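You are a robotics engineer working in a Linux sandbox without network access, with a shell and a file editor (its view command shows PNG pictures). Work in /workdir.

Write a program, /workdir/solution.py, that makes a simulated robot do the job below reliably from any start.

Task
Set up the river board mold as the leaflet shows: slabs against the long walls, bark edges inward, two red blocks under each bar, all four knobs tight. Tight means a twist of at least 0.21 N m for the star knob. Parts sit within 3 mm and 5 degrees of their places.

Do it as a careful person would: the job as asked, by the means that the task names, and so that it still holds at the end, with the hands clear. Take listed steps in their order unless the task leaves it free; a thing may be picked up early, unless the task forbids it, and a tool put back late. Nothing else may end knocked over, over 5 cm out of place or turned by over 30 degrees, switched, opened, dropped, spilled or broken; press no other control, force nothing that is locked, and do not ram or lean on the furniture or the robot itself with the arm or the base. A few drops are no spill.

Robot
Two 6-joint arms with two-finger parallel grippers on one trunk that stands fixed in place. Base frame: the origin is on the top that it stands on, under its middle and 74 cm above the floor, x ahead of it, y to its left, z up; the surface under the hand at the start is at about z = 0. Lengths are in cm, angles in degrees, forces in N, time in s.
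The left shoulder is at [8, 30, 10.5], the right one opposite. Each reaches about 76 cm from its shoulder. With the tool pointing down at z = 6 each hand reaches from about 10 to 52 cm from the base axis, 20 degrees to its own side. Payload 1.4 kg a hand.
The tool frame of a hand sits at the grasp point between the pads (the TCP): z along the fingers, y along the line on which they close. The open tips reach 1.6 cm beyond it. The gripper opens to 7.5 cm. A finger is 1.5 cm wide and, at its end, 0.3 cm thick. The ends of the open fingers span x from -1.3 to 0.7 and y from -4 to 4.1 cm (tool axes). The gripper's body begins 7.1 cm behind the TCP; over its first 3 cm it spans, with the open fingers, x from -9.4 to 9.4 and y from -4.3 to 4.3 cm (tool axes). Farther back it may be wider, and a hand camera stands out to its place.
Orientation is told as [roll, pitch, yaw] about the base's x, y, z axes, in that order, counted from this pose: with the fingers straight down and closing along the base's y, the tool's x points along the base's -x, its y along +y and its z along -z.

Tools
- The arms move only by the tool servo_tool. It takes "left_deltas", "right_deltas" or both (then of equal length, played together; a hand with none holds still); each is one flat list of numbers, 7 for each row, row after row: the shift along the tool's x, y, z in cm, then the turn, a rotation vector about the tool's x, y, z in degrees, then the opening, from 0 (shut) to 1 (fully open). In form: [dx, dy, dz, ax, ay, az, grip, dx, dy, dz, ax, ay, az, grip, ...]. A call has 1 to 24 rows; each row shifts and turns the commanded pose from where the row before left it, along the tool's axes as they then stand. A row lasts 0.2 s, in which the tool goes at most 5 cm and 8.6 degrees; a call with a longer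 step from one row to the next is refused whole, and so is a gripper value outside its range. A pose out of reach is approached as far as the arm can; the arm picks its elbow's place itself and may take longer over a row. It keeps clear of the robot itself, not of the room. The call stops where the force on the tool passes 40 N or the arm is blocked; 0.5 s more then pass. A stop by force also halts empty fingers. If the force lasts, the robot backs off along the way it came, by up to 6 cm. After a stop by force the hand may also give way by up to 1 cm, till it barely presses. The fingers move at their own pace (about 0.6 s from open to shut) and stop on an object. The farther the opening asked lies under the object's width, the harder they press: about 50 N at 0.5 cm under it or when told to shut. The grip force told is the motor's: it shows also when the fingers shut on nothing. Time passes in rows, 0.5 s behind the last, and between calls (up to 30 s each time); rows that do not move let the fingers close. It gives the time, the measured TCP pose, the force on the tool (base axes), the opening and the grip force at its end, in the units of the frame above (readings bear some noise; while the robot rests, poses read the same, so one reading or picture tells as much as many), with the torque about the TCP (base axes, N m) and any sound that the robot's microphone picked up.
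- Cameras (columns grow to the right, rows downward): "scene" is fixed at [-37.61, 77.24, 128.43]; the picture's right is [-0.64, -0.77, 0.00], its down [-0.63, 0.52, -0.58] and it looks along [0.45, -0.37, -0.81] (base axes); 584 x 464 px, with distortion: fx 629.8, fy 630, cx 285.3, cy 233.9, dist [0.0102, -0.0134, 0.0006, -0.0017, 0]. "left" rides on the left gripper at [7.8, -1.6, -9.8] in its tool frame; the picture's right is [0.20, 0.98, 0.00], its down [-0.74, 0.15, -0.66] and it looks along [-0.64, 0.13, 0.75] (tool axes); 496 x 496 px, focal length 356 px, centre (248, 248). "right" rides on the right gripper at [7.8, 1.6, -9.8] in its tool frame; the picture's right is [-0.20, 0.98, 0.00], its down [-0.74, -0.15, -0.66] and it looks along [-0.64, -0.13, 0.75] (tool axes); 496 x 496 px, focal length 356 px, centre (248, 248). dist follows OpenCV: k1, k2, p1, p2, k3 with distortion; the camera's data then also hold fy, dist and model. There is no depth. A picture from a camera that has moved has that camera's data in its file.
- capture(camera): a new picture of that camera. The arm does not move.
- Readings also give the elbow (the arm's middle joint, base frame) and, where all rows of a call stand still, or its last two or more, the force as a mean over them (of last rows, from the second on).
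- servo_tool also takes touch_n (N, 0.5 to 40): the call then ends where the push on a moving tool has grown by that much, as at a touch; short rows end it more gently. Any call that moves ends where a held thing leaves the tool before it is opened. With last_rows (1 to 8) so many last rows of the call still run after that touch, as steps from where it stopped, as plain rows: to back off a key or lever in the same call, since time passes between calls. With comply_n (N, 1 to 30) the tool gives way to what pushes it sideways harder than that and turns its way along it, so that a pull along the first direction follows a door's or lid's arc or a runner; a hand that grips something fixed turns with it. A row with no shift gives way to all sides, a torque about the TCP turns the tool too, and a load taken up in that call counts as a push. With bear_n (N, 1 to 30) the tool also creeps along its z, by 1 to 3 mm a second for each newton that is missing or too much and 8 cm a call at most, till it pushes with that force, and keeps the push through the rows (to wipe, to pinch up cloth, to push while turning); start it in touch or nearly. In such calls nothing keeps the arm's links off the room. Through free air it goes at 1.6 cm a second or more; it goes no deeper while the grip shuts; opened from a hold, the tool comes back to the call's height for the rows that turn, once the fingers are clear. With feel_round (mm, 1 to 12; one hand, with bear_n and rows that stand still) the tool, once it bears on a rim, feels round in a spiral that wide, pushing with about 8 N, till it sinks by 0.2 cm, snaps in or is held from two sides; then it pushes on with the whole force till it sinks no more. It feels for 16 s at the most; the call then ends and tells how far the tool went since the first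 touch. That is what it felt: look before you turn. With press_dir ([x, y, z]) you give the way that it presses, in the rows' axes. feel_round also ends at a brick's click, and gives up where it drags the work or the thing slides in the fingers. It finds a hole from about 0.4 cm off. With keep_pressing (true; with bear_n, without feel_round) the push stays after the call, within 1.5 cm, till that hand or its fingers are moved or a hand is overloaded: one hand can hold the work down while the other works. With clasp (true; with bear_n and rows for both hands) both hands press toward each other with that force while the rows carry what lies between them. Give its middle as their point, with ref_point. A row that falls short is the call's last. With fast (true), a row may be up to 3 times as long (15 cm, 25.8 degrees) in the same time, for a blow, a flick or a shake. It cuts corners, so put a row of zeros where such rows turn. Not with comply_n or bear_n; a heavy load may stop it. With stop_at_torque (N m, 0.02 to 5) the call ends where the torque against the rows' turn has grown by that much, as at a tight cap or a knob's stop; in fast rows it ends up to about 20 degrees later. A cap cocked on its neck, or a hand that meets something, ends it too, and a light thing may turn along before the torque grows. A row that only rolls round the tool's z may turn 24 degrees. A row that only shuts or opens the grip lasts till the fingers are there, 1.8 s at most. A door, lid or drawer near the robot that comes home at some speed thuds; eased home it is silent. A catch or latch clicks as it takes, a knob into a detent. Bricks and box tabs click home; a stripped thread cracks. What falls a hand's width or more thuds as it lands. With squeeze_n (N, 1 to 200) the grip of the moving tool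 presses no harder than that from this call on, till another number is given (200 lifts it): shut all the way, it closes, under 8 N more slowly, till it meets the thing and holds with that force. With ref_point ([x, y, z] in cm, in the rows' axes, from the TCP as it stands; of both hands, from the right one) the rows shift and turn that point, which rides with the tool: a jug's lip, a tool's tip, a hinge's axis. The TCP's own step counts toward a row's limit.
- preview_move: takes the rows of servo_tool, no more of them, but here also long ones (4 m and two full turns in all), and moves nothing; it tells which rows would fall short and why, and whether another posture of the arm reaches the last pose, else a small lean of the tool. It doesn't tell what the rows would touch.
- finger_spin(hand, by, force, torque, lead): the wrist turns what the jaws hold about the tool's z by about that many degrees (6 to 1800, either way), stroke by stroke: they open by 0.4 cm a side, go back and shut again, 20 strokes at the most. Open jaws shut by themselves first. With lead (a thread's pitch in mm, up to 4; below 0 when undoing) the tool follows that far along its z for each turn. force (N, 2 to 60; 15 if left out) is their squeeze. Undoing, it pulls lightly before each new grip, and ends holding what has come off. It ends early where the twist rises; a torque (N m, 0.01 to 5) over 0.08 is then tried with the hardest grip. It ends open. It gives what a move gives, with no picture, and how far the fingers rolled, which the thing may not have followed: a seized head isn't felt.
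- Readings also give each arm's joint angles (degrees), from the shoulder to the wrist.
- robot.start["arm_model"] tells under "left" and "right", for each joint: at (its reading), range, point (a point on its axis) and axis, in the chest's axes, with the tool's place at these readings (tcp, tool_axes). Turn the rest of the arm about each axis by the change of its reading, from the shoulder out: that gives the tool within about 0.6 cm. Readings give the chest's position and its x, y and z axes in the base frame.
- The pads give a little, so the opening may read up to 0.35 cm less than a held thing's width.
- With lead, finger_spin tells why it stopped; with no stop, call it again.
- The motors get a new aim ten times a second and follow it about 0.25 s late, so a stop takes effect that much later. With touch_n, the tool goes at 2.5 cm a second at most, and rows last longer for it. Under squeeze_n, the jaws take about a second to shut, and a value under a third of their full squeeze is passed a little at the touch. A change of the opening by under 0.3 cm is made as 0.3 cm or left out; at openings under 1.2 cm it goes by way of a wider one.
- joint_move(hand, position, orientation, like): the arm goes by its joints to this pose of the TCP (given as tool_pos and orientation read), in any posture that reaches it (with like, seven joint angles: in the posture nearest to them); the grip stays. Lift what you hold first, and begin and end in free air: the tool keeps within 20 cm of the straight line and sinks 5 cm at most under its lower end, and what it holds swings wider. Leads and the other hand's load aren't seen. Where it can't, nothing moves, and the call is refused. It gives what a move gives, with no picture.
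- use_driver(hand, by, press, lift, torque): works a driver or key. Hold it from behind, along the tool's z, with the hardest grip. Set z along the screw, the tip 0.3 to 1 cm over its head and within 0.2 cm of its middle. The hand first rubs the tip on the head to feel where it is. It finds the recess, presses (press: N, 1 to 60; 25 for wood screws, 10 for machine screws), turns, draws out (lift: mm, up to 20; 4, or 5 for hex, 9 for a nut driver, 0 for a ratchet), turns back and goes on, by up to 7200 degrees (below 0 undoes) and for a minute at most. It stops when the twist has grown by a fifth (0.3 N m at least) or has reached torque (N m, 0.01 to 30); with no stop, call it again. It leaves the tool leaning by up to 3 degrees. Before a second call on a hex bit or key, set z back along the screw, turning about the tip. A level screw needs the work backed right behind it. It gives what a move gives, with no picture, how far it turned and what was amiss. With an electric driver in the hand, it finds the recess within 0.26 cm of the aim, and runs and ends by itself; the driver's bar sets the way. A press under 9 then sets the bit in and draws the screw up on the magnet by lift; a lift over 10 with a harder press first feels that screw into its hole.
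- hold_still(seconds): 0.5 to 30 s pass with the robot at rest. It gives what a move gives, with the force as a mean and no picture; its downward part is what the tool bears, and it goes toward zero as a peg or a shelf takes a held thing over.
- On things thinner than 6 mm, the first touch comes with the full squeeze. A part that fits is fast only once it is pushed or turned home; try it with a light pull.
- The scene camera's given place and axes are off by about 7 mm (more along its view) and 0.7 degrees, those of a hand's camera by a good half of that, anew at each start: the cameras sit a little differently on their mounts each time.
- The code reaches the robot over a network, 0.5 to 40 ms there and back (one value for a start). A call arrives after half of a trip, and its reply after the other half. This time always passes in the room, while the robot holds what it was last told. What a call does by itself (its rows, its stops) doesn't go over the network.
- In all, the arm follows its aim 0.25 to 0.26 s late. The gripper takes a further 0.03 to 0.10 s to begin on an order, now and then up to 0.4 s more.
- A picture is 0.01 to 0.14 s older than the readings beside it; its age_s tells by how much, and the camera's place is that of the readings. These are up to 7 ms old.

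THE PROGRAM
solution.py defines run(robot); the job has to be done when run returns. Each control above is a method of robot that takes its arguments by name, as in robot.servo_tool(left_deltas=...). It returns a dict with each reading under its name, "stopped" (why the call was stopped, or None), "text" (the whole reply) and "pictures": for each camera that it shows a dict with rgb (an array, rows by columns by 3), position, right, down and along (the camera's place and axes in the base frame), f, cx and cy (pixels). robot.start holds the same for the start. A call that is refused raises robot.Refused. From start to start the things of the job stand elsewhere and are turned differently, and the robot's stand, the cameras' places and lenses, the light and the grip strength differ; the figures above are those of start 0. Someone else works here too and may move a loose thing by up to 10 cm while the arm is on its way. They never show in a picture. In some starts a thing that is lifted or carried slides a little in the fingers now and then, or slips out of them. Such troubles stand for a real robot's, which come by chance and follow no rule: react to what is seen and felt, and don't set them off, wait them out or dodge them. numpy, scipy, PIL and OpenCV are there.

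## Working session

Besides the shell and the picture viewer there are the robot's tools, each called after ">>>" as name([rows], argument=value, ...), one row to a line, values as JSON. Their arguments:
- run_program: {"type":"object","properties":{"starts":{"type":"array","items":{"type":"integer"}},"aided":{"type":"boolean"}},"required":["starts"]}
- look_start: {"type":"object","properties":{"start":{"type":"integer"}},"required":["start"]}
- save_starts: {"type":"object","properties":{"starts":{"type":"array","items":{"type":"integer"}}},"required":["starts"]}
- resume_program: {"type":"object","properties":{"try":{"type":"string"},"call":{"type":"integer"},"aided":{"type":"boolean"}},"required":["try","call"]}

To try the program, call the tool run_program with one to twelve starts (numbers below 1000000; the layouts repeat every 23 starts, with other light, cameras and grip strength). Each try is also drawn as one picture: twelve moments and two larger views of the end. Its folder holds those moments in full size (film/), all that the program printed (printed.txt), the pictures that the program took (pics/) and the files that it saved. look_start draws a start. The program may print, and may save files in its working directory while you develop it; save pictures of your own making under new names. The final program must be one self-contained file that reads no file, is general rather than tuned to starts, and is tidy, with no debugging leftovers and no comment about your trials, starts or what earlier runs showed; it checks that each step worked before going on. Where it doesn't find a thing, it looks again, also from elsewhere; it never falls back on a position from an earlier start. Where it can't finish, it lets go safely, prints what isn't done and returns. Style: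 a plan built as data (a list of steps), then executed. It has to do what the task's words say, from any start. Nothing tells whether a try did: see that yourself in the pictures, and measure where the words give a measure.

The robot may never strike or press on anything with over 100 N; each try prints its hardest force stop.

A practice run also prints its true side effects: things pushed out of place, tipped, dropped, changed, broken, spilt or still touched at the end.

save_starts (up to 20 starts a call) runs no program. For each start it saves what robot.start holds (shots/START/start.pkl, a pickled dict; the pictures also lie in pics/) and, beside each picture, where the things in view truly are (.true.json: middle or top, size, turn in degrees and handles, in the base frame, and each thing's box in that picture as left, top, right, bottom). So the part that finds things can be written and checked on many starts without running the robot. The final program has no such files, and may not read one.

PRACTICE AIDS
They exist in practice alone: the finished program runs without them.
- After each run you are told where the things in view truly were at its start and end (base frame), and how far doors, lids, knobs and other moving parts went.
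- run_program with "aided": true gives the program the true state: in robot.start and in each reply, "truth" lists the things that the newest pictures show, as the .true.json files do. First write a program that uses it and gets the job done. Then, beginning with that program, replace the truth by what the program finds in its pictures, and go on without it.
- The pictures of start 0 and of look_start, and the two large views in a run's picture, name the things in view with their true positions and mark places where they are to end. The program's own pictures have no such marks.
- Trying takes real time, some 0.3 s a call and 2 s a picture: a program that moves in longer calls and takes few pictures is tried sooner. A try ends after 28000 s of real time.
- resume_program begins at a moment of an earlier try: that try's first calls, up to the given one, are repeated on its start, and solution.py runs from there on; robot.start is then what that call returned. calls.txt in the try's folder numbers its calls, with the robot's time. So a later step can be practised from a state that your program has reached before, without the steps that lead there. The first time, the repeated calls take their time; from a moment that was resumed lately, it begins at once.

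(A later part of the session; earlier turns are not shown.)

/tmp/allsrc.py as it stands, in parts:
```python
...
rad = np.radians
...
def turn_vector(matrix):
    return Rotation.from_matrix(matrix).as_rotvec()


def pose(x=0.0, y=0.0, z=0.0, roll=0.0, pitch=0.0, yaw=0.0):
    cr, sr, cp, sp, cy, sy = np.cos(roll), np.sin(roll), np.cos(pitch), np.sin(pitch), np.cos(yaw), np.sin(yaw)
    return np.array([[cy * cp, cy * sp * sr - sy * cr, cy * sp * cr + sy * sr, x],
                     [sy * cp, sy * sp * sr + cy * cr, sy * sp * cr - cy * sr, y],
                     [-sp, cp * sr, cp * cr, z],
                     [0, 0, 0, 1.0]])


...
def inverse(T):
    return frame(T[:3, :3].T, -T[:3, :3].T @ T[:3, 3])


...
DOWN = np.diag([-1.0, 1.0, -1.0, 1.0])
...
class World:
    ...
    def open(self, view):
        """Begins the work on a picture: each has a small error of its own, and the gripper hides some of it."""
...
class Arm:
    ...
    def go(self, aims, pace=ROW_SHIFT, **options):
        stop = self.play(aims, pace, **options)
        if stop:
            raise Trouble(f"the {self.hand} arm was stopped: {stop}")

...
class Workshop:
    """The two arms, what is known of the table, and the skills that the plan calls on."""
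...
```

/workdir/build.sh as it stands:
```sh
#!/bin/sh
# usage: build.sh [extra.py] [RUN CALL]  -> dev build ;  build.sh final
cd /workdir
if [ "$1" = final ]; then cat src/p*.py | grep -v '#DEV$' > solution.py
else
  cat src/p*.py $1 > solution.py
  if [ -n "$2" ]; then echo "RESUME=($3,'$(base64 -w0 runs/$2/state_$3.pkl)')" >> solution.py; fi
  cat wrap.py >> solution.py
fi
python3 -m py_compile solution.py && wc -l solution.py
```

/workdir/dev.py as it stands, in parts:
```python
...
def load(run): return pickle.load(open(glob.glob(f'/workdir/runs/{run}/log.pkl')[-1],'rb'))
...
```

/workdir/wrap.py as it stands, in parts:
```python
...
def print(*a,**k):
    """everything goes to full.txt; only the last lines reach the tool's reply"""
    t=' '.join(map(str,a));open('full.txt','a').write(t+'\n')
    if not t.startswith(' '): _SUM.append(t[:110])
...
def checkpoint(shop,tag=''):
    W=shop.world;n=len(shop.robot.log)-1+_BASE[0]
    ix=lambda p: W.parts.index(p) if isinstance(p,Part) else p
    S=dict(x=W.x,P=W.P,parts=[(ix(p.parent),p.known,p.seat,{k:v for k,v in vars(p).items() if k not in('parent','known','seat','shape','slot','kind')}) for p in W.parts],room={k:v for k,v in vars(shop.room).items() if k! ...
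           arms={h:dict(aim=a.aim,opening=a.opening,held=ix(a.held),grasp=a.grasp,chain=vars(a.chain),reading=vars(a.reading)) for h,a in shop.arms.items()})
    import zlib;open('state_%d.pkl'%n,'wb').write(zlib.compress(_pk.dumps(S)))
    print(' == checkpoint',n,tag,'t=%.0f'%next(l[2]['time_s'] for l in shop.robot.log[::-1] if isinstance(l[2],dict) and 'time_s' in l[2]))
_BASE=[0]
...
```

>>> run_program(starts=[46,47,48,49,50,51,52,53,54,55,56,57], aided=true)

```text
start 46: the program ran to its end; ended at 1691 s after 1037 calls; force stops 0; side effects: none; picture: runs/030_start46/film.png
truly, at the start (base frame, cm): mold base middle [34.3, 31.3, 3.8], turned -9.0 degrees; long white wall middle [40.1, 49.8, 1.5], turned -1.0 degrees; yellow end wall middle [12.4, 55.2, 1.5], turned -136.0 degrees; clamp bar middle [40.6, 63.4, 0.5], turned -98.0 degrees; long white wall middle [38.4, 56.7, 1.5], turned 0.0 degrees; yellow end wall middle [41.0, 72.5, 1.5], turned -83.0 degrees; clamp bar middle [37.0, -4.3, 0.5], turned 91.0 degrees; dark walnut slab middle [42.8, 12.7, 0.9], turned -178.0 degrees; pale maple slab middle [34.6, 2.2, 0.9], turned -179.0 degrees; red block middle [11.8, 1.2, 0.6], turned -50.0 degrees; red block middle [19.7, -2.1, 0.6], turned 27.0 degrees; red block middle [37.9, -14.1, 0.6], turned -108.0 degrees; red block middle [49.2, -5.6, 0.6], turned -107.0 degrees; star knob middle [24.9, 76.4, 1.0], turned 14.0 degrees; star knob middle [25.9, 71.1, 1.0], turned 168.0 degrees; star knob middle [24.4, -15.7, 1.0], turned -61.0 degrees
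truly, at the end (base frame, cm): mold base middle [34.3, 31.3, 3.8], turned -9.0 degrees; long white wall middle [35.4, 38.2, 3.7], turned -9.0 degrees; yellow end wall middle [45.7, 29.6, 3.7], turned 171.0 degrees; clamp bar middle [40.3, 30.4, 5.7], turned -9.0 degrees; long white wall middle [33.3, 24.3, 3.7], turned 172.0 degrees; yellow end wall middle [22.9, 32.9, 3.7], turned -9.0 degrees; clamp bar middle [28.5, 32.1, 5.7], turned 171.0 degrees; dark walnut slab middle [34.9, 34.9, 3.1], turned -9.0 degrees; pale maple slab middle [33.7, 27.7, 3.1], turned 172.0 degrees; red block middle [28.9, 36.1, 4.6], turned 35.0 degrees; red block middle [40.7, 34.2, 4.6], turned -26.0 degrees; star knob middle [39.2, 23.4, 7.1], turned -100.0 degrees; star knob middle [27.3, 25.3, 7.1], turned 148.0 degrees; star knob middle [29.5, 39.1, 7.1], turned -2.0 degrees; star knob middle [41.3, 37.3, 7.1], turned 104.0 degrees; yellow paint jar middle [28.0, -32.0, 5.1], turned -112.0 degrees
survey 17 [-0.26  0.12  0.32  0.18 -1.51  7.78] | Trouble with the block: the block is off its place | The mold is set up. | calls 1038 pics 144 real 3171 robot 3058

start 47: the program ran to its end; ended at 1573 s after 951 calls; force stops 0; side effects: none; picture: runs/030_start47/film.png
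truly, at the start (base frame, cm): mold base middle [31.7, 29.6, 3.8], turned -86.0 degrees; long white wall middle [31.4, 50.7, 1.5], turned -1.0 degrees; yellow end wall middle [32.6, 72.9, 1.5], turned -81.0 degrees; clamp bar middle [35.3, 61.8, 0.5], turned -86.0 degrees; long white wall middle [37.7, 56.3, 1.5], turned 5.0 degrees; yellow end wall middle [39.5, 66.8, 1.5], turned -82.0 degrees; clamp bar middle [37.7, -3.7, 0.5], turned -88.0 degrees; dark walnut slab middle [31.9, 9.4, 0.9], turned -180.0 degrees; pale maple slab middle [35.0, 2.6, 0.9], turned 180.0 degrees; red block middle [20.9, -6.3, 0.6], turned 102.0 degrees; red block middle [28.5, -14.6, 0.6], turned -113.0 degrees; red block middle [49.5, 3.7, 0.6], turned 85.0 degrees; red block middle [43.2, -15.1, 0.6], turned -48.0 degrees; star knob middle [23.0, 72.8, 1.0], turned -83.0 degrees; star knob middle [40.4, 80.3, 1.0], turned 66.0 degrees; star knob middle [11.8, -17.8, 1.0], turned -79.0 degrees
truly, at the end (base frame, cm): mold base middle [31.7, 29.6, 3.8], turned -86.0 degrees; long white wall middle [24.7, 29.1, 3.7], turned 94.0 degrees; yellow end wall middle [31.0, 41.1, 3.7], turned -86.0 degrees; clamp bar middle [31.3, 35.7, 5.7], turned -86.0 degrees; long white wall middle [38.8, 30.1, 3.7], turned -86.0 degrees; yellow end wall middle [32.7, 18.1, 3.7], turned -86.0 degrees; clamp bar middle [32.2, 23.6, 5.7], turned -86.0 degrees; dark walnut slab middle [35.3, 30.0, 3.1], turned -86.0 degrees; pale maple slab middle [28.1, 29.3, 3.1], turned 94.0 degrees; red block middle [28.3, 23.3, 4.6], turned 106.0 degrees; red block middle [27.4, 35.3, 4.6], turned -139.0 degrees; red block middle [36.1, 24.0, 4.6], turned -43.0 degrees; star knob middle [38.3, 36.1, 7.1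], turned -29.0 degrees; star knob middle [25.2, 23.1, 7.1], turned 122.0 degrees; star knob middle [39.1, 24.2, 7.1], turned 70.0 degrees; yellow paint jar middle [28.0, -32.0, 5.1], turned -112.0 degrees
survey 17 [-0.54 -0.01 -0.05  0.12 -1.06 -0.35] | The mold is set up. | calls 952 pics 131 real 3001 robot 2905

start 48: the program ran to its end; ended at 1678 s after 1000 calls; force stops 0; side effects: none; picture: runs/030_start48/film.png
truly, at the start (base frame, cm): mold base middle [28.5, 32.9, 3.8], turned 1.0 degrees; long white wall middle [32.1, 49.8, 1.5], turned 10.0 degrees; yellow end wall middle [21.3, 74.2, 1.5], turned 74.0 degrees; clamp bar middle [28.6, 63.6, 0.5], turned -96.0 degrees; long white wall middle [38.9, 57.5, 1.5], turned -3.0 degrees; yellow end wall middle [40.6, 68.5, 1.5], turned -88.0 degrees; clamp bar middle [40.1, -4.6, 0.5], turned -99.0 degrees; dark walnut slab middle [35.4, 16.1, 0.9], turned -176.0 degrees; pale maple slab middle [23.4, 3.2, 0.9], turned 2.0 degrees; red block middle [21.5, -5.3, 0.6], turned -102.0 degrees; red block middle [14.1, -8.4, 0.6], turned 38.0 degrees; star knob middle [24.5, 81.7, 1.0], turned 168.0 degrees; star knob middle [31.3, 77.2, 1.0], turned 39.0 degrees; star knob middle [19.8, -15.7, 1.0], turned 147.0 degrees; star knob middle [29.1, -14.6, 1.0], turned 91.0 degrees; green paint jar middle [43.0, -30.0, 5.1], turned -96.0 degrees
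truly, at the end (base frame, cm): mold base middle [28.5, 32.9, 3.8], turned 1.0 degrees; long white wall middle [28.4, 40.0, 3.7], turned 1.0 degrees; yellow end wall middle [40.1, 33.3, 3.7], turned 1.0 degrees; clamp bar middle [34.6, 33.0, 5.7], turned -179.0 degrees; long white wall middle [28.8, 25.9, 3.7], turned -179.0 degrees; yellow end wall middle [17.0, 32.5, 3.7], turned 1.0 degrees; clamp bar middle [22.6, 32.8, 5.7], turned -178.0 degrees; dark walnut slab middle [28.6, 29.3, 3.1], turned -179.0 degrees; pale maple slab middle [28.5, 36.6, 3.1], turned 1.0 degrees; red block middle [22.4, 36.6, 4.6], turned 170.0 degrees; red block middle [34.5, 37.0, 4.6], turned -51.0 degrees; star knob middle [22.4, 39.8, 7.1], turned -126.0 degrees; star knob middle [34.4, 40.1, 7.1], turned 99.0 degrees; star knob middle [34.7, 26.1, 7.1], turned 87.0 degrees; star knob middle [22.7, 25.8, 7.1], turned -52.0 degrees; yellow paint jar middle [28.0, -32.0, 5.1], turned -112.0 degrees
survey 17 [-0.68  0.22  0.57  1.52 -0.11 -1.66] | The mold is set up. | calls 1001 pics 138 real 3191 robot 3095

start 49: the program ran to its end; ended at 1581 s after 927 calls; force stops 0; side effects: none; picture: runs/030_start49/film.png
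truly, at the start (base frame, cm): mold base middle [29.0, 34.6, 3.8], turned -175.0 degrees; long white wall middle [33.6, 50.4, 1.5], turned 2.0 degrees; yellow end wall middle [16.6, 65.8, 1.5], turned 84.0 degrees; clamp bar middle [39.3, 63.1, 0.5], turned -96.0 degrees; long white wall middle [30.3, 56.4, 1.5], turned 1.0 degrees; yellow end wall middle [36.9, 69.3, 1.5], turned -99.0 degrees; clamp bar middle [38.4, -2.7, 0.5], turned -88.0 degrees; dark walnut slab middle [42.7, 11.3, 0.9], turned -1.0 degrees; pale maple slab middle [38.5, 3.1, 0.9], turned -177.0 degrees; red block middle [18.5, -6.9, 0.6], turned 156.0 degrees; red block middle [15.0, 0.2, 0.6], turned 121.0 degrees; red block middle [38.2, -13.4, 0.6], turned -56.0 degrees; red block middle [44.7, -15.0, 0.6], turned -164.0 degrees; star knob middle [8.2, 74.3, 1.0], turned 150.0 degrees; star knob middle [21.2, 74.4, 1.0], turned 62.0 degrees; star knob middle [6.4, -8.8, 1.0], turned 159.0 degrees
truly, at the end (base frame, cm): mold base middle [29.0, 34.6, 3.8], turned -175.0 degrees; long white wall middle [28.3, 41.7, 3.7], turned 5.0 degrees; yellow end wall middle [40.5, 35.6, 3.7], turned 6.0 degrees; clamp bar middle [23.1, 34.1, 5.7], turned -174.0 degrees; long white wall middle [29.7, 27.6, 3.7], turned -174.0 degrees; yellow end wall middle [17.4, 33.7, 3.7], turned 6.0 degrees; clamp bar middle [35.0, 35.2, 5.7], turned 5.0 degrees; dark walnut slab middle [28.6, 38.3, 3.1], turned 5.0 degrees; pale maple slab middle [29.4, 31.0, 3.1], turned -174.0 degrees; red block middle [34.5, 39.3, 4.6], turned -109.0 degrees; red block middle [22.6, 37.8, 4.6], turned 7.0 degrees; red block middle [35.3, 31.4, 4.6], turned -50.0 degrees; red block middle [23.3, 30.1, 4.6], turned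 -129.0 degrees; star knob middle [22.4, 41.0, 7.1], turned -122.0 degrees; star knob middle [23.7, 27.1, 7.1], turned 133.0 degrees; star knob middle [35.6, 28.2, 7.1], turned -159.0 degrees
survey 17 [-0.52 -0.19  0.3   1.58 -1.37 -0.59] | The mold is set up. | calls 928 pics 127 real 2991 robot 2873

start 50: the program ran to its end; ended at 1791 s after 1094 calls; force stops 0; side effects: none; picture: runs/030_start50/film.png
truly, at the start (base frame, cm): mold base middle [32.5, 30.9, 3.8], turned -94.0 degrees; long white wall middle [38.0, 51.0, 1.5], turned -3.0 degrees; yellow end wall middle [12.0, 60.8, 1.5], turned -165.0 degrees; clamp bar middle [32.3, 61.7, 0.5], turned -91.0 degrees; long white wall middle [36.0, 56.7, 1.5], turned -3.0 degrees; yellow end wall middle [45.5, 74.4, 1.5], turned 156.0 degrees; clamp bar middle [39.1, -4.3, 0.5], turned -88.0 degrees; dark walnut slab middle [38.3, 10.7, 0.9], turned 179.0 degrees; pale maple slab middle [44.3, 2.9, 0.9], turned -3.0 degrees; red block middle [25.9, -1.6, 0.6], turned -117.0 degrees; red block middle [26.8, -13.9, 0.6], turned -79.0 degrees; red block middle [32.1, -13.0, 0.6], turned -64.0 degrees; red block middle [42.7, -11.7, 0.6], turned -31.0 degrees; star knob middle [32.1, 78.7, 1.0], turned -167.0 degrees; star knob middle [26.2, 82.9, 1.0], turned -138.0 degrees; star knob middle [19.4, -20.9, 1.0], turned 154.0 degrees
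truly, at the end (base frame, cm): mold base middle [32.5, 31.0, 3.8], turned -94.0 degrees; long white wall middle [39.5, 30.5, 3.7], turned -94.0 degrees; yellow end wall middle [33.4, 42.5, 3.7], turned 86.0 degrees; clamp bar middle [32.8, 37.0, 5.7], turned 86.0 degrees; long white wall middle [25.4, 31.5, 3.7], turned 86.0 degrees; yellow end wall middle [31.7, 19.5, 3.7], turned 86.0 degrees; clamp bar middle [32.1, 25.0, 5.7], turned -95.0 degrees; dark walnut slab middle [36.1, 30.7, 3.1], turned -94.0 degrees; pale maple slab middle [28.9, 31.4, 3.1], turned 86.0 degrees; red block middle [29.1, 37.3, 4.6], turned -122.0 degrees; red block middle [27.9, 25.3, 4.6], turned 67.0 degrees; red block middle [35.8, 24.7, 4.6], turned -74.0 degrees; star knob middle [25.9, 37.5, 7.1], turned -77.0 degrees; star knob middle [25.0, 25.5, 7.1], turned -118.0 degrees; star knob middle [39.9, 36.4, 7.1], turned -131.0 degrees; star knob middle [39.0, 24.5, 7.1], turned 14.0 degrees
survey 17 [ 0.13 -0.17  0.86  3.55  2.52  0.35] | MISSED maple slab 6.6 | MISSED block 5.4 | MISSED block 5.4 | MISSED block 5.4 | Trouble with the block: the block is off its place | Trouble with the knob: the knob does not show in the fingers | The mold is set up. | calls 1095 pics 153 real 3221 robot 3107

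start 51: the program ran to its end; ended at 1879 s after 1114 calls; force stops 0; side effects: none; picture: runs/030_start51/film.png
truly, at the start (base frame, cm): mold base middle [33.3, 30.9, 3.8], turned -88.0 degrees; long white wall middle [22.1, 49.8, 1.5], turned 3.0 degrees; yellow end wall middle [24.3, 69.4, 1.5], turned -85.0 degrees; clamp bar middle [32.1, 64.1, 0.5], turned -81.0 degrees; long white wall middle [33.9, 57.1, 1.5], turned -5.0 degrees; yellow end wall middle [43.7, 78.0, 1.5], turned 10.0 degrees; clamp bar middle [39.7, -6.4, 0.5], turned -90.0 degrees; dark walnut slab middle [33.1, 8.9, 0.9], turned -173.0 degrees; pale maple slab middle [29.1, 1.0, 0.9], turned -176.0 degrees; red block middle [14.0, -10.6, 0.6], turned -78.0 degrees; red block middle [28.7, -13.1, 0.6], turned 52.0 degrees; red block middle [33.3, -15.5, 0.6], turned 13.0 degrees; red block middle [39.8, -19.2, 0.6], turned -4.0 degrees; star knob middle [23.4, 81.5, 1.0], turned 48.0 degrees; star knob middle [30.8, 75.5, 1.0], turned 0.0 degrees; star knob middle [7.6, -10.9, 1.0], turned -120.0 degrees
truly, at the end (base frame, cm): mold base middle [33.3, 30.9, 3.8], turned -88.0 degrees; long white wall middle [40.4, 31.2, 3.7], turned -88.0 degrees; yellow end wall middle [33.9, 19.4, 3.7], turned -88.0 degrees; clamp bar middle [33.1, 37.0, 5.7], turned -88.0 degrees; long white wall middle [26.2, 30.8, 3.7], turned 92.0 degrees; yellow end wall middle [32.9, 42.5, 3.7], turned -88.0 degrees; clamp bar middle [33.6, 25.0, 5.7], turned -88.0 degrees; dark walnut slab middle [37.0, 31.0, 3.1], turned -88.0 degrees; pale maple slab middle [29.7, 30.8, 3.1], turned 92.0 degrees; red block middle [29.6, 24.8, 4.6], turned -76.0 degrees; red block middle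 [29.3, 36.8, 4.6], turned -155.0 degrees; red block middle [37.3, 25.1, 4.6], turned -2.0 degrees; star knob middle [26.5, 24.7, 7.1], turned 66.0 degrees; star knob middle [40.5, 25.2, 7.1], turned -31.0 degrees; star knob middle [40.1, 37.2, 7.1], turned -19.0 degrees; yellow paint jar middle [28.0, -32.0, 5.1], turned -112.0 degrees
survey 17 [ 0.26 -0.26  0.03  0.96  2.28  2.3 ] | Trouble with the long wall: the long wall is off its place | Trouble with the long wall: the long wall is off its place | Trouble with the block: the block is off its place | The mold is set up. | calls 1115 pics 153 real 3441 robot 3348

start 52: the program ran to its end; ended at 1693 s after 1022 calls; force stops 0; side effects: none; picture: runs/030_start52/film.png
truly, at the start (base frame, cm): mold base middle [28.8, 30.8, 3.8], turned 179.0 degrees; long white wall middle [36.5, 51.0, 1.5], turned -1.0 degrees; yellow end wall middle [17.5, 64.9, 1.5], turned -67.0 degrees; clamp bar middle [36.9, 63.0, 0.5], turned 79.0 degrees; long white wall middle [35.0, 56.5, 1.5], turned 0.0 degrees; yellow end wall middle [43.5, 73.6, 1.5], turned -84.0 degrees; clamp bar middle [35.0, -5.4, 0.5], turned -90.0 degrees; dark walnut slab middle [31.5, 11.4, 0.9], turned 169.0 degrees; pale maple slab middle [38.6, 2.5, 0.9], turned 174.0 degrees; red block middle [10.4, -11.2, 0.6], turned 24.0 degrees; red block middle [33.0, -14.6, 0.6], turned -88.0 degrees; red block middle [23.6, -0.8, 0.6], turned -168.0 degrees; star knob middle [27.3, 80.7, 1.0], turned 170.0 degrees; star knob middle [32.4, 69.4, 1.0], turned 162.0 degrees; star knob middle [20.4, -9.2, 1.0], turned -7.0 degrees; star knob middle [26.8, -15.6, 1.0], turned 123.0 degrees
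truly, at the end (base frame, cm): mold base middle [28.8, 30.8, 3.8], turned 179.0 degrees; long white wall middle [28.9, 37.9, 3.7], turned -1.0 degrees; yellow end wall middle [40.4, 30.7, 3.7], turned 0.0 degrees; clamp bar middle [34.9, 30.7, 5.7], turned -1.0 degrees; long white wall middle [28.8, 23.8, 3.7], turned 179.0 degrees; yellow end wall middle [17.3, 31.1, 3.7], turned 180.0 degrees; clamp bar middle [22.8, 30.9, 5.7], turned -1.0 degrees; dark walnut slab middle [28.8, 27.2, 3.1], turned 179.0 degrees; pale maple slab middle [28.8, 34.5, 3.1], turned -1.0 degrees; red block middle [34.7, 34.7, 4.6], turned -66.0 degrees; red block middle [22.7, 27.2, 4.6], turned 11.0 degrees; red block middle [34.8, 27.0, 4.6], turned -159.0 degrees; star knob middle [22.7, 23.9, 7.1], turned -178.0 degrees; star knob middle [22.8, 37.9, 7.1], turned 106.0 degrees; star knob middle [34.8, 37.8, 7.1], turned 43.0 degrees; star knob middle [34.7, 23.8, 7.1], turned 4.0 degrees
survey 17 [-0.59  0.04  0.34  1.03  1.7  -0.9 ] | Trouble with the block: the block is off its place | The mold is set up. | calls 1023 pics 141 real 3140 robot 3032

start 53: the program ran to its end; ended at 1647 s after 961 calls; force stops 0; side effects: none; picture: runs/030_start53/film.png
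truly, at the start (base frame, cm): mold base middle [31.4, 33.5, 3.8], turned -15.0 degrees; long white wall middle [32.8, 51.6, 1.5], turned 3.0 degrees; yellow end wall middle [28.3, 69.9, 1.5], turned -91.0 degrees; clamp bar middle [33.1, 62.6, 0.5], turned -89.0 degrees; long white wall middle [33.2, 56.8, 1.5], turned 0.0 degrees; yellow end wall middle [42.9, 73.7, 1.5], turned -111.0 degrees; clamp bar middle [35.0, -4.6, 0.5], turned -92.0 degrees; dark walnut slab middle [38.2, 12.3, 0.9], turned 158.0 degrees; pale maple slab middle [43.5, 1.5, 0.9], turned -5.0 degrees; red block middle [28.2, 1.6, 0.6], turned 49.0 degrees; red block middle [30.3, -15.4, 0.6], turned -51.0 degrees; red block middle [36.9, -10.0, 0.6], turned -77.0 degrees; red block middle [37.9, -15.7, 0.6], turned -33.0 degrees; star knob middle [28.0, 74.7, 1.0], turned -27.0 degrees; star knob middle [18.6, 74.5, 1.0], turned -156.0 degrees; star knob middle [11.1, -11.1, 1.0], turned -162.0 degrees
truly, at the end (base frame, cm): mold base middle [31.4, 33.5, 3.8], turned -15.0 degrees; long white wall middle [33.4, 40.3, 3.7], turned -15.0 degrees; yellow end wall middle [42.6, 30.5, 3.7], turned -15.0 degrees; clamp bar middle [25.7, 35.2, 5.7], turned -15.0 degrees; long white wall middle [29.7, 26.7, 3.7], turned 165.0 degrees; yellow end wall middle [20.3, 36.4, 3.7], turned 165.0 degrees; clamp bar middle [37.3, 32.0, 5.7], turned -15.0 degrees; dark walnut slab middle [30.6, 29.9, 3.1], turned 165.0 degrees; pale maple slab middle [32.5, 37.0, 3.1], turned -15.0 degrees; red block middle [24.7, 31.4, 4.6], turned -61.0 degrees; red block middle [26.7, 38.9, 4.6], turned 42.0 degrees; star knob middle [39.1, 38.7, 7.1], turned 124.0 degrees; star knob middle [23.8, 28.3, 7.1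], turned -105.0 degrees; star knob middle [27.5, 41.8, 7.1], turned -42.0 degrees; star knob middle [35.4, 25.2, 7.1], turned 34.0 degrees; yellow paint jar middle [28.0, -32.0, 5.1], turned -112.0 degrees
survey 17 [ 1.06 -0.42 -0.2  -1.82  2.22  2.33] | The mold is set up. | calls 962 pics 129 real 3224 robot 3114

start 54: the program ran to its end; ended at 2591 s after 1848 calls; force stops 0; side effects: none; picture: runs/030_start54/film.png
truly, at the start (base frame, cm): mold base middle [24.2, 26.9, 3.8], turned -87.0 degrees; long white wall middle [27.5, 46.3, 1.5], turned 2.0 degrees; yellow end wall middle [8.8, 57.3, 1.5], turned -59.0 degrees; clamp bar middle [34.8, 58.6, 0.5], turned -98.0 degrees; long white wall middle [31.6, 53.0, 1.5], turned -1.0 degrees; yellow end wall middle [37.9, 64.0, 1.5], turned -95.0 degrees; clamp bar middle [32.2, -9.2, 0.5], turned -94.0 degrees; dark walnut slab middle [30.6, 6.4, 0.9], turned -179.0 degrees; pale maple slab middle [34.3, -2.3, 0.9], turned 173.0 degrees; red block middle [10.7, 0.0, 0.6], turned 49.0 degrees; red block middle [14.9, -13.0, 0.6], turned -117.0 degrees; red block middle [23.8, -14.2, 0.6], turned -89.0 degrees; red block middle [30.0, -15.2, 0.6], turned 93.0 degrees; star knob middle [18.1, 64.6, 1.0], turned 163.0 degrees; star knob middle [32.7, 73.7, 1.0], turned 98.0 degrees; star knob middle [5.1, -9.3, 1.0], turned -62.0 degrees
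truly, at the end (base frame, cm): mold base middle [24.1, 27.3, 3.8], turned -88.0 degrees; long white wall middle [31.1, 27.6, 3.7], turned -88.0 degrees; yellow end wall middle [24.6, 15.8, 3.7], turned -88.0 degrees; clamp bar middle [23.8, 33.3, 5.7], turned -88.0 degrees; long white wall middle [17.0, 27.0, 3.7], turned 92.0 degrees; yellow end wall middle [23.8, 38.8, 3.7], turned -88.0 degrees; clamp bar middle [24.3, 21.3, 5.7], turned -88.0 degrees; dark walnut slab middle [27.7, 27.4, 3.1], turned -88.0 degrees; pale maple slab middle [20.4, 27.2, 3.1], turned 92.0 degrees; red block middle [20.5, 21.0, 4.6], turned 170.0 degrees; red block middle [28.2, 21.4, 4.6], turned 155.0 degrees; red block middle [27.7, 33.4, 4.6], turned -138.0 degrees; red block middle [19.9, 33.1, 4.6], turned 128.0 degrees; star knob middle [30.8, 33.5, 7.1], turned -149.0 degrees; star knob middle [17.3, 21.0, 7.1], turned 163.0 degrees; star knob middle [25.6, 46.8, 1.0], turned -97.0 degrees
survey 17 [ 0.13 -0.14  0.27  1.76  0.85 -0.42] | Trouble with the block: the block does not get down to its place | Trouble with the block: the block does not get down to its place | Trouble with the block: the block is off its place | Trouble with the block: the block does not get down to its place | Trouble with the block: the block does not get down to its place | Trouble with the block: the block does not get down to its place | Trouble with the block: the block does not get down to its place | ...20 | Trouble with the knob: the knob does not take to its thread | Trouble with the knob: the knob does not take to its thread | Not done: knobs tight | calls 1849 pics 293 real 4546 robot 4386

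start 55: the program ran to its end; ended at 1777 s after 1065 calls; force stops 0; side effects: none; picture: runs/030_start55/film.png
truly, at the start (base frame, cm): mold base middle [28.4, 28.2, 3.8], turned 179.0 degrees; long white wall middle [39.8, 44.5, 1.5], turned -4.0 degrees; yellow end wall middle [27.8, 73.0, 1.5], turned 52.0 degrees; clamp bar middle [22.8, 61.0, 0.5], turned -90.0 degrees; long white wall middle [32.3, 52.7, 1.5], turned -3.0 degrees; clamp bar middle [33.2, -3.5, 0.5], turned -87.0 degrees; dark walnut slab middle [35.1, 12.4, 0.9], turned 175.0 degrees; pale maple slab middle [31.6, 2.7, 0.9], turned 177.0 degrees; red block middle [16.6, -7.2, 0.6], turned 161.0 degrees; red block middle [45.9, -0.8, 0.6], turned 118.0 degrees; red block middle [43.9, -17.4, 0.6], turned 62.0 degrees; star knob middle [11.3, 74.2, 1.0], turned -29.0 degrees; star knob middle [20.2, 83.9, 1.0], turned 135.0 degrees; star knob middle [54.6, -7.3, 1.0], turned 2.0 degrees; green paint jar middle [43.0, -30.0, 5.1], turned -96.0 degrees; yellow paint jar middle [28.0, -32.0, 5.1], turned -112.0 degrees
truly, at the end (base frame, cm): mold base middle [28.4, 28.2, 3.8], turned 179.0 degrees; long white wall middle [28.4, 21.1, 3.7], turned 179.0 degrees; yellow end wall middle [40.0, 28.2, 3.7], turned 180.0 degrees; clamp bar middle [34.4, 28.1, 5.7], turned -1.0 degrees; long white wall middle [28.5, 35.3, 3.7], turned -1.0 degrees; yellow end wall middle [16.8, 28.2, 3.7], turned 180.0 degrees; clamp bar middle [22.4, 28.3, 5.7], turned -1.0 degrees; dark walnut slab middle [28.2, 24.6, 3.1], turned 179.0 degrees; pale maple slab middle [28.5, 31.9, 3.1], turned -1.0 degrees; red block middle [22.4, 24.4, 4.6], turned -135.0 degrees; red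 block middle [34.5, 32.2, 4.6], turned 69.0 degrees; red block middle [34.4, 24.3, 4.6], turned 147.0 degrees; red block middle [22.4, 32.3, 4.6], turned -29.0 degrees; star knob middle [34.5, 35.2, 7.1], turned 35.0 degrees; star knob middle [34.3, 21.2, 7.1], turned 125.0 degrees; star knob middle [22.5, 35.3, 7.1], turned -22.0 degrees
survey 17 [-0.14 -0.26  0.1   0.05 -1.96 -0.95] | Trouble with the maple slab: the left arm was stopped: stopped in row 4 (left hand): the held thing left the t | The mold is set up. | calls 1066 pics 146 real 3187 robot 3077

start 56: the program ran to its end; ended at 1721 s after 1058 calls; force stops 0; side effects: none; picture: runs/030_start56/film.png
truly, at the start (base frame, cm): mold base middle [32.5, 29.2, 3.8], turned -162.0 degrees; long white wall middle [33.3, 50.1, 1.5], turned 0.0 degrees; yellow end wall middle [12.6, 65.8, 1.5], turned -36.0 degrees; clamp bar middle [32.4, 63.5, 0.5], turned -89.0 degrees; long white wall middle [32.1, 57.3, 1.5], turned 4.0 degrees; yellow end wall middle [37.0, 71.8, 1.5], turned -63.0 degrees; clamp bar middle [43.3, -3.5, 0.5], turned -91.0 degrees; dark walnut slab middle [36.5, 9.2, 0.9], turned 180.0 degrees; pale maple slab middle [35.1, 2.5, 0.9], turned -179.0 degrees; red block middle [19.5, -1.0, 0.6], turned 142.0 degrees; red block middle [25.6, -6.6, 0.6], turned -114.0 degrees; red block middle [37.4, -11.5, 0.6], turned 102.0 degrees; red block middle [47.1, -9.9, 0.6], turned -108.0 degrees; star knob middle [21.3, 73.2, 1.0], turned -96.0 degrees; star knob middle [14.4, 77.7, 1.0], turned 118.0 degrees; star knob middle [22.5, -17.2, 1.0], turned 156.0 degrees
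truly, at the end (base frame, cm): mold base middle [32.5, 29.2, 3.8], turned -162.0 degrees; long white wall middle [30.3, 35.9, 3.7], turned 18.0 degrees; yellow end wall middle [43.5, 32.7, 3.7], turned 18.0 degrees; clamp bar middle [38.2, 31.0, 5.7], turned 18.0 degrees; long white wall middle [34.7, 22.5, 3.7], turned -162.0 degrees; yellow end wall middle [21.6, 25.5, 3.7], turned -162.0 degrees; clamp bar middle [26.8, 27.4, 5.7], turned -162.0 degrees; dark walnut slab middle [33.7, 25.7, 3.1], turned -162.0 degrees; pale maple slab middle [31.5, 32.7, 3.1], turned 18.0 degrees; red block middle [25.5, 31.1, 4.6], turned -6.0 degrees; star knob middle [36.0, 37.7, 7.1], turned -21.0 degrees; star knob middle [40.4, 24.4, 7.1], turned 11.0 degrees; star knob middle [28.9, 20.7, 7.1], turned 5.0 degrees; star knob middle [24.6, 34.0, 7.1], turned 95.0 degrees; yellow paint jar middle [28.0, -32.0, 5.1], turned -112.0 degrees; green paint jar middle [43.0, -30.0, 5.1], turned -96.0 degrees
survey 17 [ 0.32 -0.57  0.23  2.11  0.43  0.64] | Trouble with the end wall: the end wall is off its place | The mold is set up. | calls 1059 pics 145 real 3293 robot 3179

start 57: the program ran to its end; ended at 1558 s after 938 calls; force stops 0; side effects: none; picture: runs/030_start57/film.png
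truly, at the start (base frame, cm): mold base middle [32.5, 29.3, 3.8], turned -92.0 degrees; long white wall middle [19.7, 50.7, 1.5], turned 174.0 degrees; yellow end wall middle [4.1, 69.4, 1.5], turned -72.0 degrees; clamp bar middle [33.2, 64.6, 0.5], turned -90.0 degrees; long white wall middle [23.4, 56.7, 1.5], turned -2.0 degrees; yellow end wall middle [37.8, 77.0, 1.5], turned -134.0 degrees; clamp bar middle [30.8, -4.0, 0.5], turned -84.0 degrees; dark walnut slab middle [30.0, 9.8, 0.9], turned -180.0 degrees; pale maple slab middle [29.5, 3.4, 0.9], turned 178.0 degrees; red block middle [18.6, -3.5, 0.6], turned -92.0 degrees; red block middle [24.0, -11.1, 0.6], turned 123.0 degrees; red block middle [36.5, -18.7, 0.6], turned 76.0 degrees; star knob middle [16.8, 75.5, 1.0], turned -165.0 degrees; star knob middle [28.8, 78.3, 1.0], turned 178.0 degrees; star knob middle [8.6, -6.0, 1.0], turned 55.0 degrees; star knob middle [18.7, -16.5, 1.0], turned 35.0 degrees
truly, at the end (base frame, cm): mold base middle [32.5, 29.3, 3.8], turned -92.0 degrees; long white wall middle [39.6, 29.1, 3.7], turned -92.0 degrees; yellow end wall middle [33.0, 40.9, 3.7], turned -92.0 degrees; clamp bar middle [32.3, 23.3, 5.7], turned -92.0 degrees; long white wall middle [25.5, 29.6, 3.7], turned 88.0 degrees; yellow end wall middle [32.3, 17.8, 3.7], turned -92.0 degrees; clamp bar middle [32.7, 35.2, 5.7], turned -92.0 degrees; dark walnut slab middle [36.2, 29.1, 3.1], turned -92.0 degrees; pale maple slab middle [28.9, 29.5, 3.1], turned 88.0 degrees; red block middle [28.6, 23.5, 4.6], turned -93.0 degrees; red block middle [28.7, 35.4, 4.6], turned 122.0 degrees; red block middle [36.6, 35.2, 4.6], turned 76.0 degrees; red block middle [36.4, 23.2, 4.6],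 turned 53.0 degrees; star knob middle [25.7, 35.5, 7.1], turned 97.0 degrees; star knob middle [25.3, 23.5, 7.1], turned 173.0 degrees; star knob middle [39.7, 35.1, 7.1], turned -128.0 degrees
survey 17 [-0.57 -0.16  0.51  2.79  1.8   0.93] | The mold is set up. | calls 939 pics 130 real 3021 robot 2898
```

```bash
cd /workdir; ls runs/030_start54 | grep -v state_ | head -20; grep -n 'Trouble\|checkpoint\|MISSED\|SLID' runs/030_start54/full.txt | cut -c1-100 | tail -70 | awk '{printf "%s | ", $0} END{print ""}' | sed 's/ == checkpoint/cp/g; s/Trouble with the//g'
```

```text
calls.txt
film
film.png
full.txt
log.pkl
pics
printed.txt
solution.py
views.pkl
25:cp 48  t=79 | 94:cp 99  t=167 | 154:cp 146  t=240 | 194:cp 176  t=280 | 241:cp 208  t=316 | 309:cp 254  t=368 | 368:cp 296  t=415 | 423:cp 336  t=468 | 478: block: the block does not get down to its place | 479:cp 366 trouble t=510 | 486:cp 377  t=524 | 570: block: the block does not get down to its place | 571:cp 424 trouble t=594 | 579:cp 436  t=610 | 621: block: the block is off its place | 622:cp 465 trouble t=642 | 624:cp 467  t=644 | 701: block: the block does not get down to its place | 702:cp 508 trouble t=693 | 711:cp 520  t=708 | 787: block: the block does not get down to its place | 788:cp 560 trouble t=760 | 794:cp 570  t=774 | 861: block: the block does not get down to its place | 862:cp 606 trouble t=817 | 868:cp 617  t=830 | 936: block: the block does not get down to its place | 937:cp 654 trouble t=872 | 944:cp 666  t=885 | 1002: block: the block does not get down to its place | 1003:cp 697 trouble t=925 | 1009:cp 708  t=940 | 1078: block: the block does not get down to its place | 1079:cp 745 trouble t=983 | 1085:cp 756  t=997 | 1145: block: the block does not get down to its place | 1146:cp 790 trouble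 t=1045 | 1153:cp 802  t=1059 | 1193: block: the block does not get down to its place | 1194:cp 826 trouble t=1094 | 1201:cp 836  t=1107 | 1269: block: the block does not get down to its place | 1270:cp 873 trouble t=1150 | 1276:cp 883  t=1163 | 1339:cp 920  t=1197 | 1377:cp 944  t=1222 | 1426:cp 973  t=1251 | 1460:cp 998  t=1280 | 1505:cp 1029  t=1315 | 1559:cp 1124  t=1524 | 1713: knob: the knob does not take to its thread | 1714:cp 1226 trouble t=1664 | 1720:cp 1237  t=1679 | 1800:cp 1349  t=1907 | 1890:cp 1479  t=2159 | 2016: knob: the knob does not take to its thread | 2017:cp 1560 trouble t=2265 | 2024:cp 1572  t=2280 | 2160: knob: the knob does not take to its thread | 2161:cp 1649 trouble t=2367 | 2167:cp 1661  t=2381 | 2313: knob: the knob does not take to its thread | 2314:cp 1744 trouble t=2471 | 2320:cp 1755  t=2484 | 2460: knob: the knob does not take to its thread | 2461:cp 1836 trouble t=2572 | 2466:cp 1847  t=2587 | 
```

View /workdir/runs/030_start54/film.png

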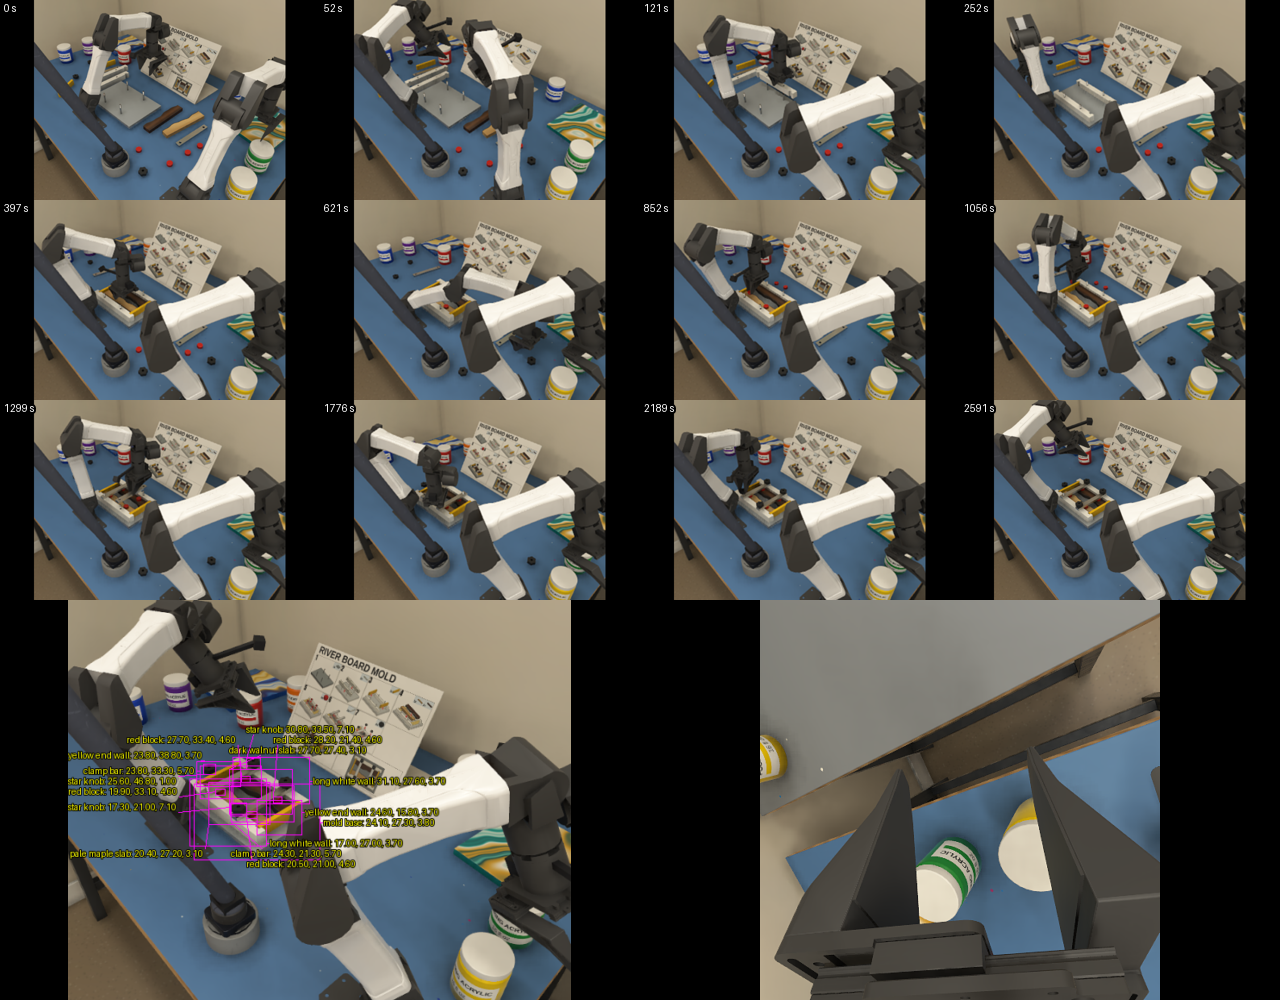

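```bash
cd /workdir; sed -n 445,478p runs/030_start54/full.txt | cut -c1-130; echo ....; sed -n 1585,1630p runs/030_start54/full.txt | cut -c1-130; cat t30.py; python3 t30.py 030_start54 356 366 | cut -c1-260
```

```text
   follow base 0.83 0.4
  align [-1.49 -0.14 11.04] [ 1.49  0.14 11.04]
   settle [-0.44  0.33 15.28] [0.09 0.64 0.08]
   settle [-2.34 -1.37 14.18] [-0.13  1.03  0.08]
   settle [-1.14  0.43 15.28] [-0.12  0.93  0.18]
   settle [-2.14 -1.27 15.58] [-0.13  1.23 -0.42]
    [pic 76]
   follow block 1.0 0.075
   held [ 0.22 -0.02 -1.97  0.26 -1.48  0.01] 2.17
   follow base 0.81 0.03
   follow base 0.81 0.4
  align [-2.59 -0.84 15.56] [ 2.59  0.84 15.56]
   settle [-1.63 -0.53 19.85] [-0.09  1.14  0.27]
   settle [-2.43 -1.13 18.75] [-0.19  1.23 -0.23]
   settle [-2.43  0.37 15.95] [0.01 1.14 0.07]
   settle [-1.93 -1.53 15.25] [-0.18  1.03 -0.03]
    [pic 77]
   follow block 0.97 0.075
   held [ 0.22 -0.02 -1.97  0.26 -1.48  0.01] 2.17
   follow base 0.83 0.03
   follow base 0.82 0.4
  align [-2.55 -1.02 15.5 ] [ 2.55  1.02 15.5 ]
   settle [-1.35 -0.06 20.99] [ 0.02  1.15 -0.04]
   settle [-1.15  0.04 19.89] [0.02 1.05 0.06]
   settle [-1.25 -1.56 16.69] [-0.17  0.94 -0.04]
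   settle [-2.75 -0.26 15.79] [-0.19  1.24 -0.04]
    [pic 78]
   follow block 1.0 0.075
   held [ 0.22 -0.02 -1.97  0.26 -1.48  0.01] 2.17
   follow base 0.81 0.03
   follow base 0.82 0.4
  align [-2.79 -1.23 16.06] [ 2.79  1.23 16.06]
  laid [-2.79 -1.23 16.66] ('true', array([-3.95, -0.67, 17.2 ]))
Trouble with the block: the block does not get down to its place
....
   settle [-0.79 -0.95  3.67] [-0.46  0.13 -0.22]
   settle [0.01 0.05 0.87] [-0.1   0.16  0.07]
    [pic 205]
   follow knob 1.0 0.075
   held [  -0.01    0.08   -2.21    0.18    0.37 -180.11] 2.96
    [pic 206]
   follow knob 0.97 0.075
   held [  -0.01    0.08   -2.21    0.18    0.37 -180.11] 2.96
   follow base 0.92 0.03
   settle [ 0.07 -0.3   0.79] [ 0.22 -0.01 -0.54]
   settle [-0.33 -0.2   0.29] [ 0.   -0.05  0.06]
    [pic 207]
   follow knob 0.97 0.075
   held [  -0.01    0.08   -2.21    0.18    0.37 -180.11] 2.96
   follow base 0.93 0.03
  align [ 0.21 -0.7   0.21] [0.21 0.7  0.21]
   settle [-0.36 -0.81  0.03] [0.05 0.03 0.08]
    [pic 208]
   follow knob 0.97 0.075
   held [  -0.01    0.08   -2.21    0.18    0.38 -180.11] 2.96
   follow base 0.94 0.03
  align [ 0.62 -0.51 -0.03] [0.62 0.51 0.03]
  on stud [-1.42  0.03  8.36]
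  twist 56 [-0.77  1.91 29.82] [-2.  -0.4  6.1] 2.96 None
  pull [-2.04  0.86 15.89] [-2.1 -0.5 -3. ]
   excess 46.1
   excess 2.1
    [pic 209]
   follow knob 0.86 0.075
   follow knob 0.89 0.3
   held [  -0.01    0.08   -2.21    0.18    0.38 -180.11] 2.96
   follow base 0.91 0.03
   settle [0.12 0.45 0.49] [-0.3   0.02  0.3 ]
   settle [-0.48  0.55 -0.31] [0.14 0.11 0.31]
   settle [-0.18 -0.75 -0.01] [-0.1  -0.03 -0.1 ]
    [pic 210]
   follow knob 0.87 0.075
   follow knob 0.87 0.3
   follow knob 0.87 0.8999999999999999
   held [  -0.01    0.08   -2.21    0.17    0.38 -180.12] 2.96
   follow base 0.95 0.03
  align [ 0.48  0.1  -0.09] [0.48 0.1  0.09]
  sweep [ 0.93  0.07 14.37]
  on stud [ 0.99  0.08 14.27]
  twist 54 [ 3.45 -2.28 35.47] [-1.6  1.4 13.1] 2.96 None
  pull [ 0.06 -2.61 14.87] [ 0.   0.4 -2.2]
"""t30.py RUN a b : calls a..b with end poses"""
from dev import *
L=load(sys.argv[1])
a,b=int(sys.argv[2]),int(sys.argv[3])
for i in range(a,min(b+1,len(L))):
    n,k,r=L[i]
    if isinstance(r,str): print(i,n,'REFUSED',r[:100]);continue
    if n=='capture': print(i,'capture',k['camera'], sum(l[0]=='capture' for l in L[:i]));continue
    h='left' if 'left_deltas' in k else 'right'
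    print(i,h[0],len(k.get(h+'_deltas',[]))//7,r[h+'_tool_pos'],r[h+'_orientation'],r[h+'_ft_force'],r[h+'_grip_width'],[round(v) for v in r[h+'_joint angles']],(r['stopped'] or '')[:150], r.get('sound') or '')
356 capture left 76
357 l 5 [19.63, 32.75, 8.0] [-0.6, 0.7, 3.2] [2.7, -0.3, 1.2] 2.17 [-10, -19, 0, 130, 69, 90, -7]  
358 l 6 [19.55, 32.69, 7.89] [-0.7, 0.8, 2.7] [1.7, 0.8, 1.3] 2.17 [-10, -19, 0, 131, 69, 89, -7]  
359 l 6 [19.55, 32.84, 7.61] [-0.5, 0.7, 3.0] [0.7, 0.0, 1.4] 2.17 [-10, -18, 0, 131, 68, 90, -7]  
360 l 4 [19.6, 32.65, 7.54] [-0.7, 0.6, 2.9] [-0.1, 0.7, 0.2] 2.17 [-10, -18, 0, 131, 68, 89, -7]  
361 capture left 77
362 l 5 [19.68, 32.77, 8.1] [-0.6, 0.7, 2.9] [0.1, 0.7, 1.6] 2.17 [-10, -18, 0, 130, 69, 89, -7]  
363 l 6 [19.7, 32.78, 7.99] [-0.6, 0.6, 3.0] [0.0, 0.0, -0.2] 2.17 [-10, -18, 0, 130, 69, 89, -7]  
364 l 6 [19.69, 32.62, 7.67] [-0.8, 0.5, 2.9] [0.9, 0.7, -0.2] 2.17 [-10, -18, 0, 131, 68, 89, -7]  
365 l 5 [19.54, 32.75, 7.58] [-0.8, 0.8, 2.9] [-0.4, 0.5, 0.8] 2.17 [-10, -18, 0, 131, 68, 89, -7]  
366 capture left 78
```

```bash
cd /workdir; cat > x9.py <<'EOF'
def run(robot):
    import pickle
    shop=Workshop(robot);arm=shop.left;out=[]
    arm.go([pose(33,30,14)@DOWN])
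    for pitch in (0,-15,15):
      for z in (3,6,9,12) if pitch==0 else (6,):
        for roll in range(-110,111,10):
            Ts=[arm.aim]+[pose(6+r,30,z,pitch=rad(pitch))@pose(yaw=rad(roll))@DOWN for r in np.arange(21,9.4,-0.5)]
            rows=[]
            for a,b in zip(Ts,Ts[1:]):
                s=inverse(a)@b;rows+=[*s[:3,3],*np.degrees(turn_vector(s[:3,:3])),0.45]
            try: r=robot.preview_move(left_deltas=[float(v) for v in rows]);out.append((pitch,z,roll,r['text']))
            except robot.Refused as e: out.append((pitch,z,roll,'REFUSED '+str(e)))
    pickle.dump(out,open('prev.pkl','wb'))
EOF
./build.sh x9.py
```

```text
1783 solution.py
```

>>> run_program(starts=[54])

```text
start 54: the program ran to its end; ended at 2 s after 139 calls; force stops 0; side effects: none; picture: runs/031_start54/film.png
truly, at the start (base frame, cm): mold base middle [24.2, 26.9, 3.8], turned -87.0 degrees; long white wall middle [27.5, 46.3, 1.5], turned 2.0 degrees; yellow end wall middle [8.8, 57.3, 1.5], turned -59.0 degrees; clamp bar middle [34.8, 58.6, 0.5], turned -98.0 degrees; long white wall middle [31.6, 53.0, 1.5], turned -1.0 degrees; yellow end wall middle [37.9, 64.0, 1.5], turned -95.0 degrees; clamp bar middle [32.2, -9.2, 0.5], turned -94.0 degrees; dark walnut slab middle [30.6, 6.4, 0.9], turned -179.0 degrees; pale maple slab middle [34.3, -2.3, 0.9], turned 173.0 degrees; red block middle [10.7, 0.0, 0.6], turned 49.0 degrees; red block middle [14.9, -13.0, 0.6], turned -117.0 degrees; red block middle [23.8, -14.2, 0.6], turned -89.0 degrees; red block middle [30.0, -15.2, 0.6], turned 93.0 degrees; star knob middle [18.1, 64.6, 1.0], turned 163.0 degrees; star knob middle [32.7, 73.7, 1.0], turned 98.0 degrees; star knob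 middle [5.1, -9.3, 1.0], turned -62.0 degrees
truly, at the end (base frame, cm): mold base middle [24.2, 26.9, 3.8], turned -87.0 degrees; long white wall middle [27.5, 46.3, 1.5], turned 2.0 degrees; yellow end wall middle [8.8, 57.3, 1.5], turned -59.0 degrees; clamp bar middle [34.8, 58.6, 0.5], turned -98.0 degrees; long white wall middle [31.6, 53.0, 1.5], turned -1.0 degrees; yellow end wall middle [37.9, 64.0, 1.5], turned -95.0 degrees; clamp bar middle [32.2, -9.2, 0.5], turned -94.0 degrees; dark walnut slab middle [30.6, 6.4, 0.9], turned -179.0 degrees; pale maple slab middle [34.3, -2.3, 0.9], turned 173.0 degrees; red block middle [10.7, 0.0, 0.6], turned 49.0 degrees; red block middle [14.9, -13.0, 0.6], turned -117.0 degrees; red block middle [23.8, -14.2, 0.6], turned -89.0 degrees; red block middle [30.0, -15.2, 0.6], turned 93.0 degrees; star knob middle [18.1, 64.6, 1.0], turned 163.0 degrees; star knob middle [5.1, -9.3, 1.0], turned -62.0 degrees; green paint jar middle [38.0, -35.0, 5.1], turned -96.0 degrees
calls 140 pics 0 real 36 robot 35
```

```bash
cd /workdir; python3 -c "
import pickle
o=pickle.load(open('runs/031_start54/prev.pkl','rb'))
for i in (23+11,23+2,23+20): print(o[i][:3],o[i][3][:900],'\n')
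"
```

```text
(0, 6, 0) left hand would fall short: row 15, 16, 17, 18, 19, 20, 21, 22, 23, 24 (row 15: the arm would meet the robot's body; short by 0.5 cm and 0.0 degrees; no clear posture reaches the last pose from here; it does with the tool turned by [0.0, 30.0, 0.0] degrees about the base axes) 

(0, 6, -90) left hand would fall short: row 18, 19, 20, 21, 22, 23, 24 (row 18: the arm would meet the robot's body; short by 0.3 cm and 0.0 degrees; no clear posture reaches the last pose from here) 

(0, 6, 90) left hand would fall short: row 18, 19, 20, 21, 22, 23, 24 (row 18: the arm would meet the robot's body; short by 0.5 cm and 0.0 degrees; no clear posture reaches the last pose from here) 
```

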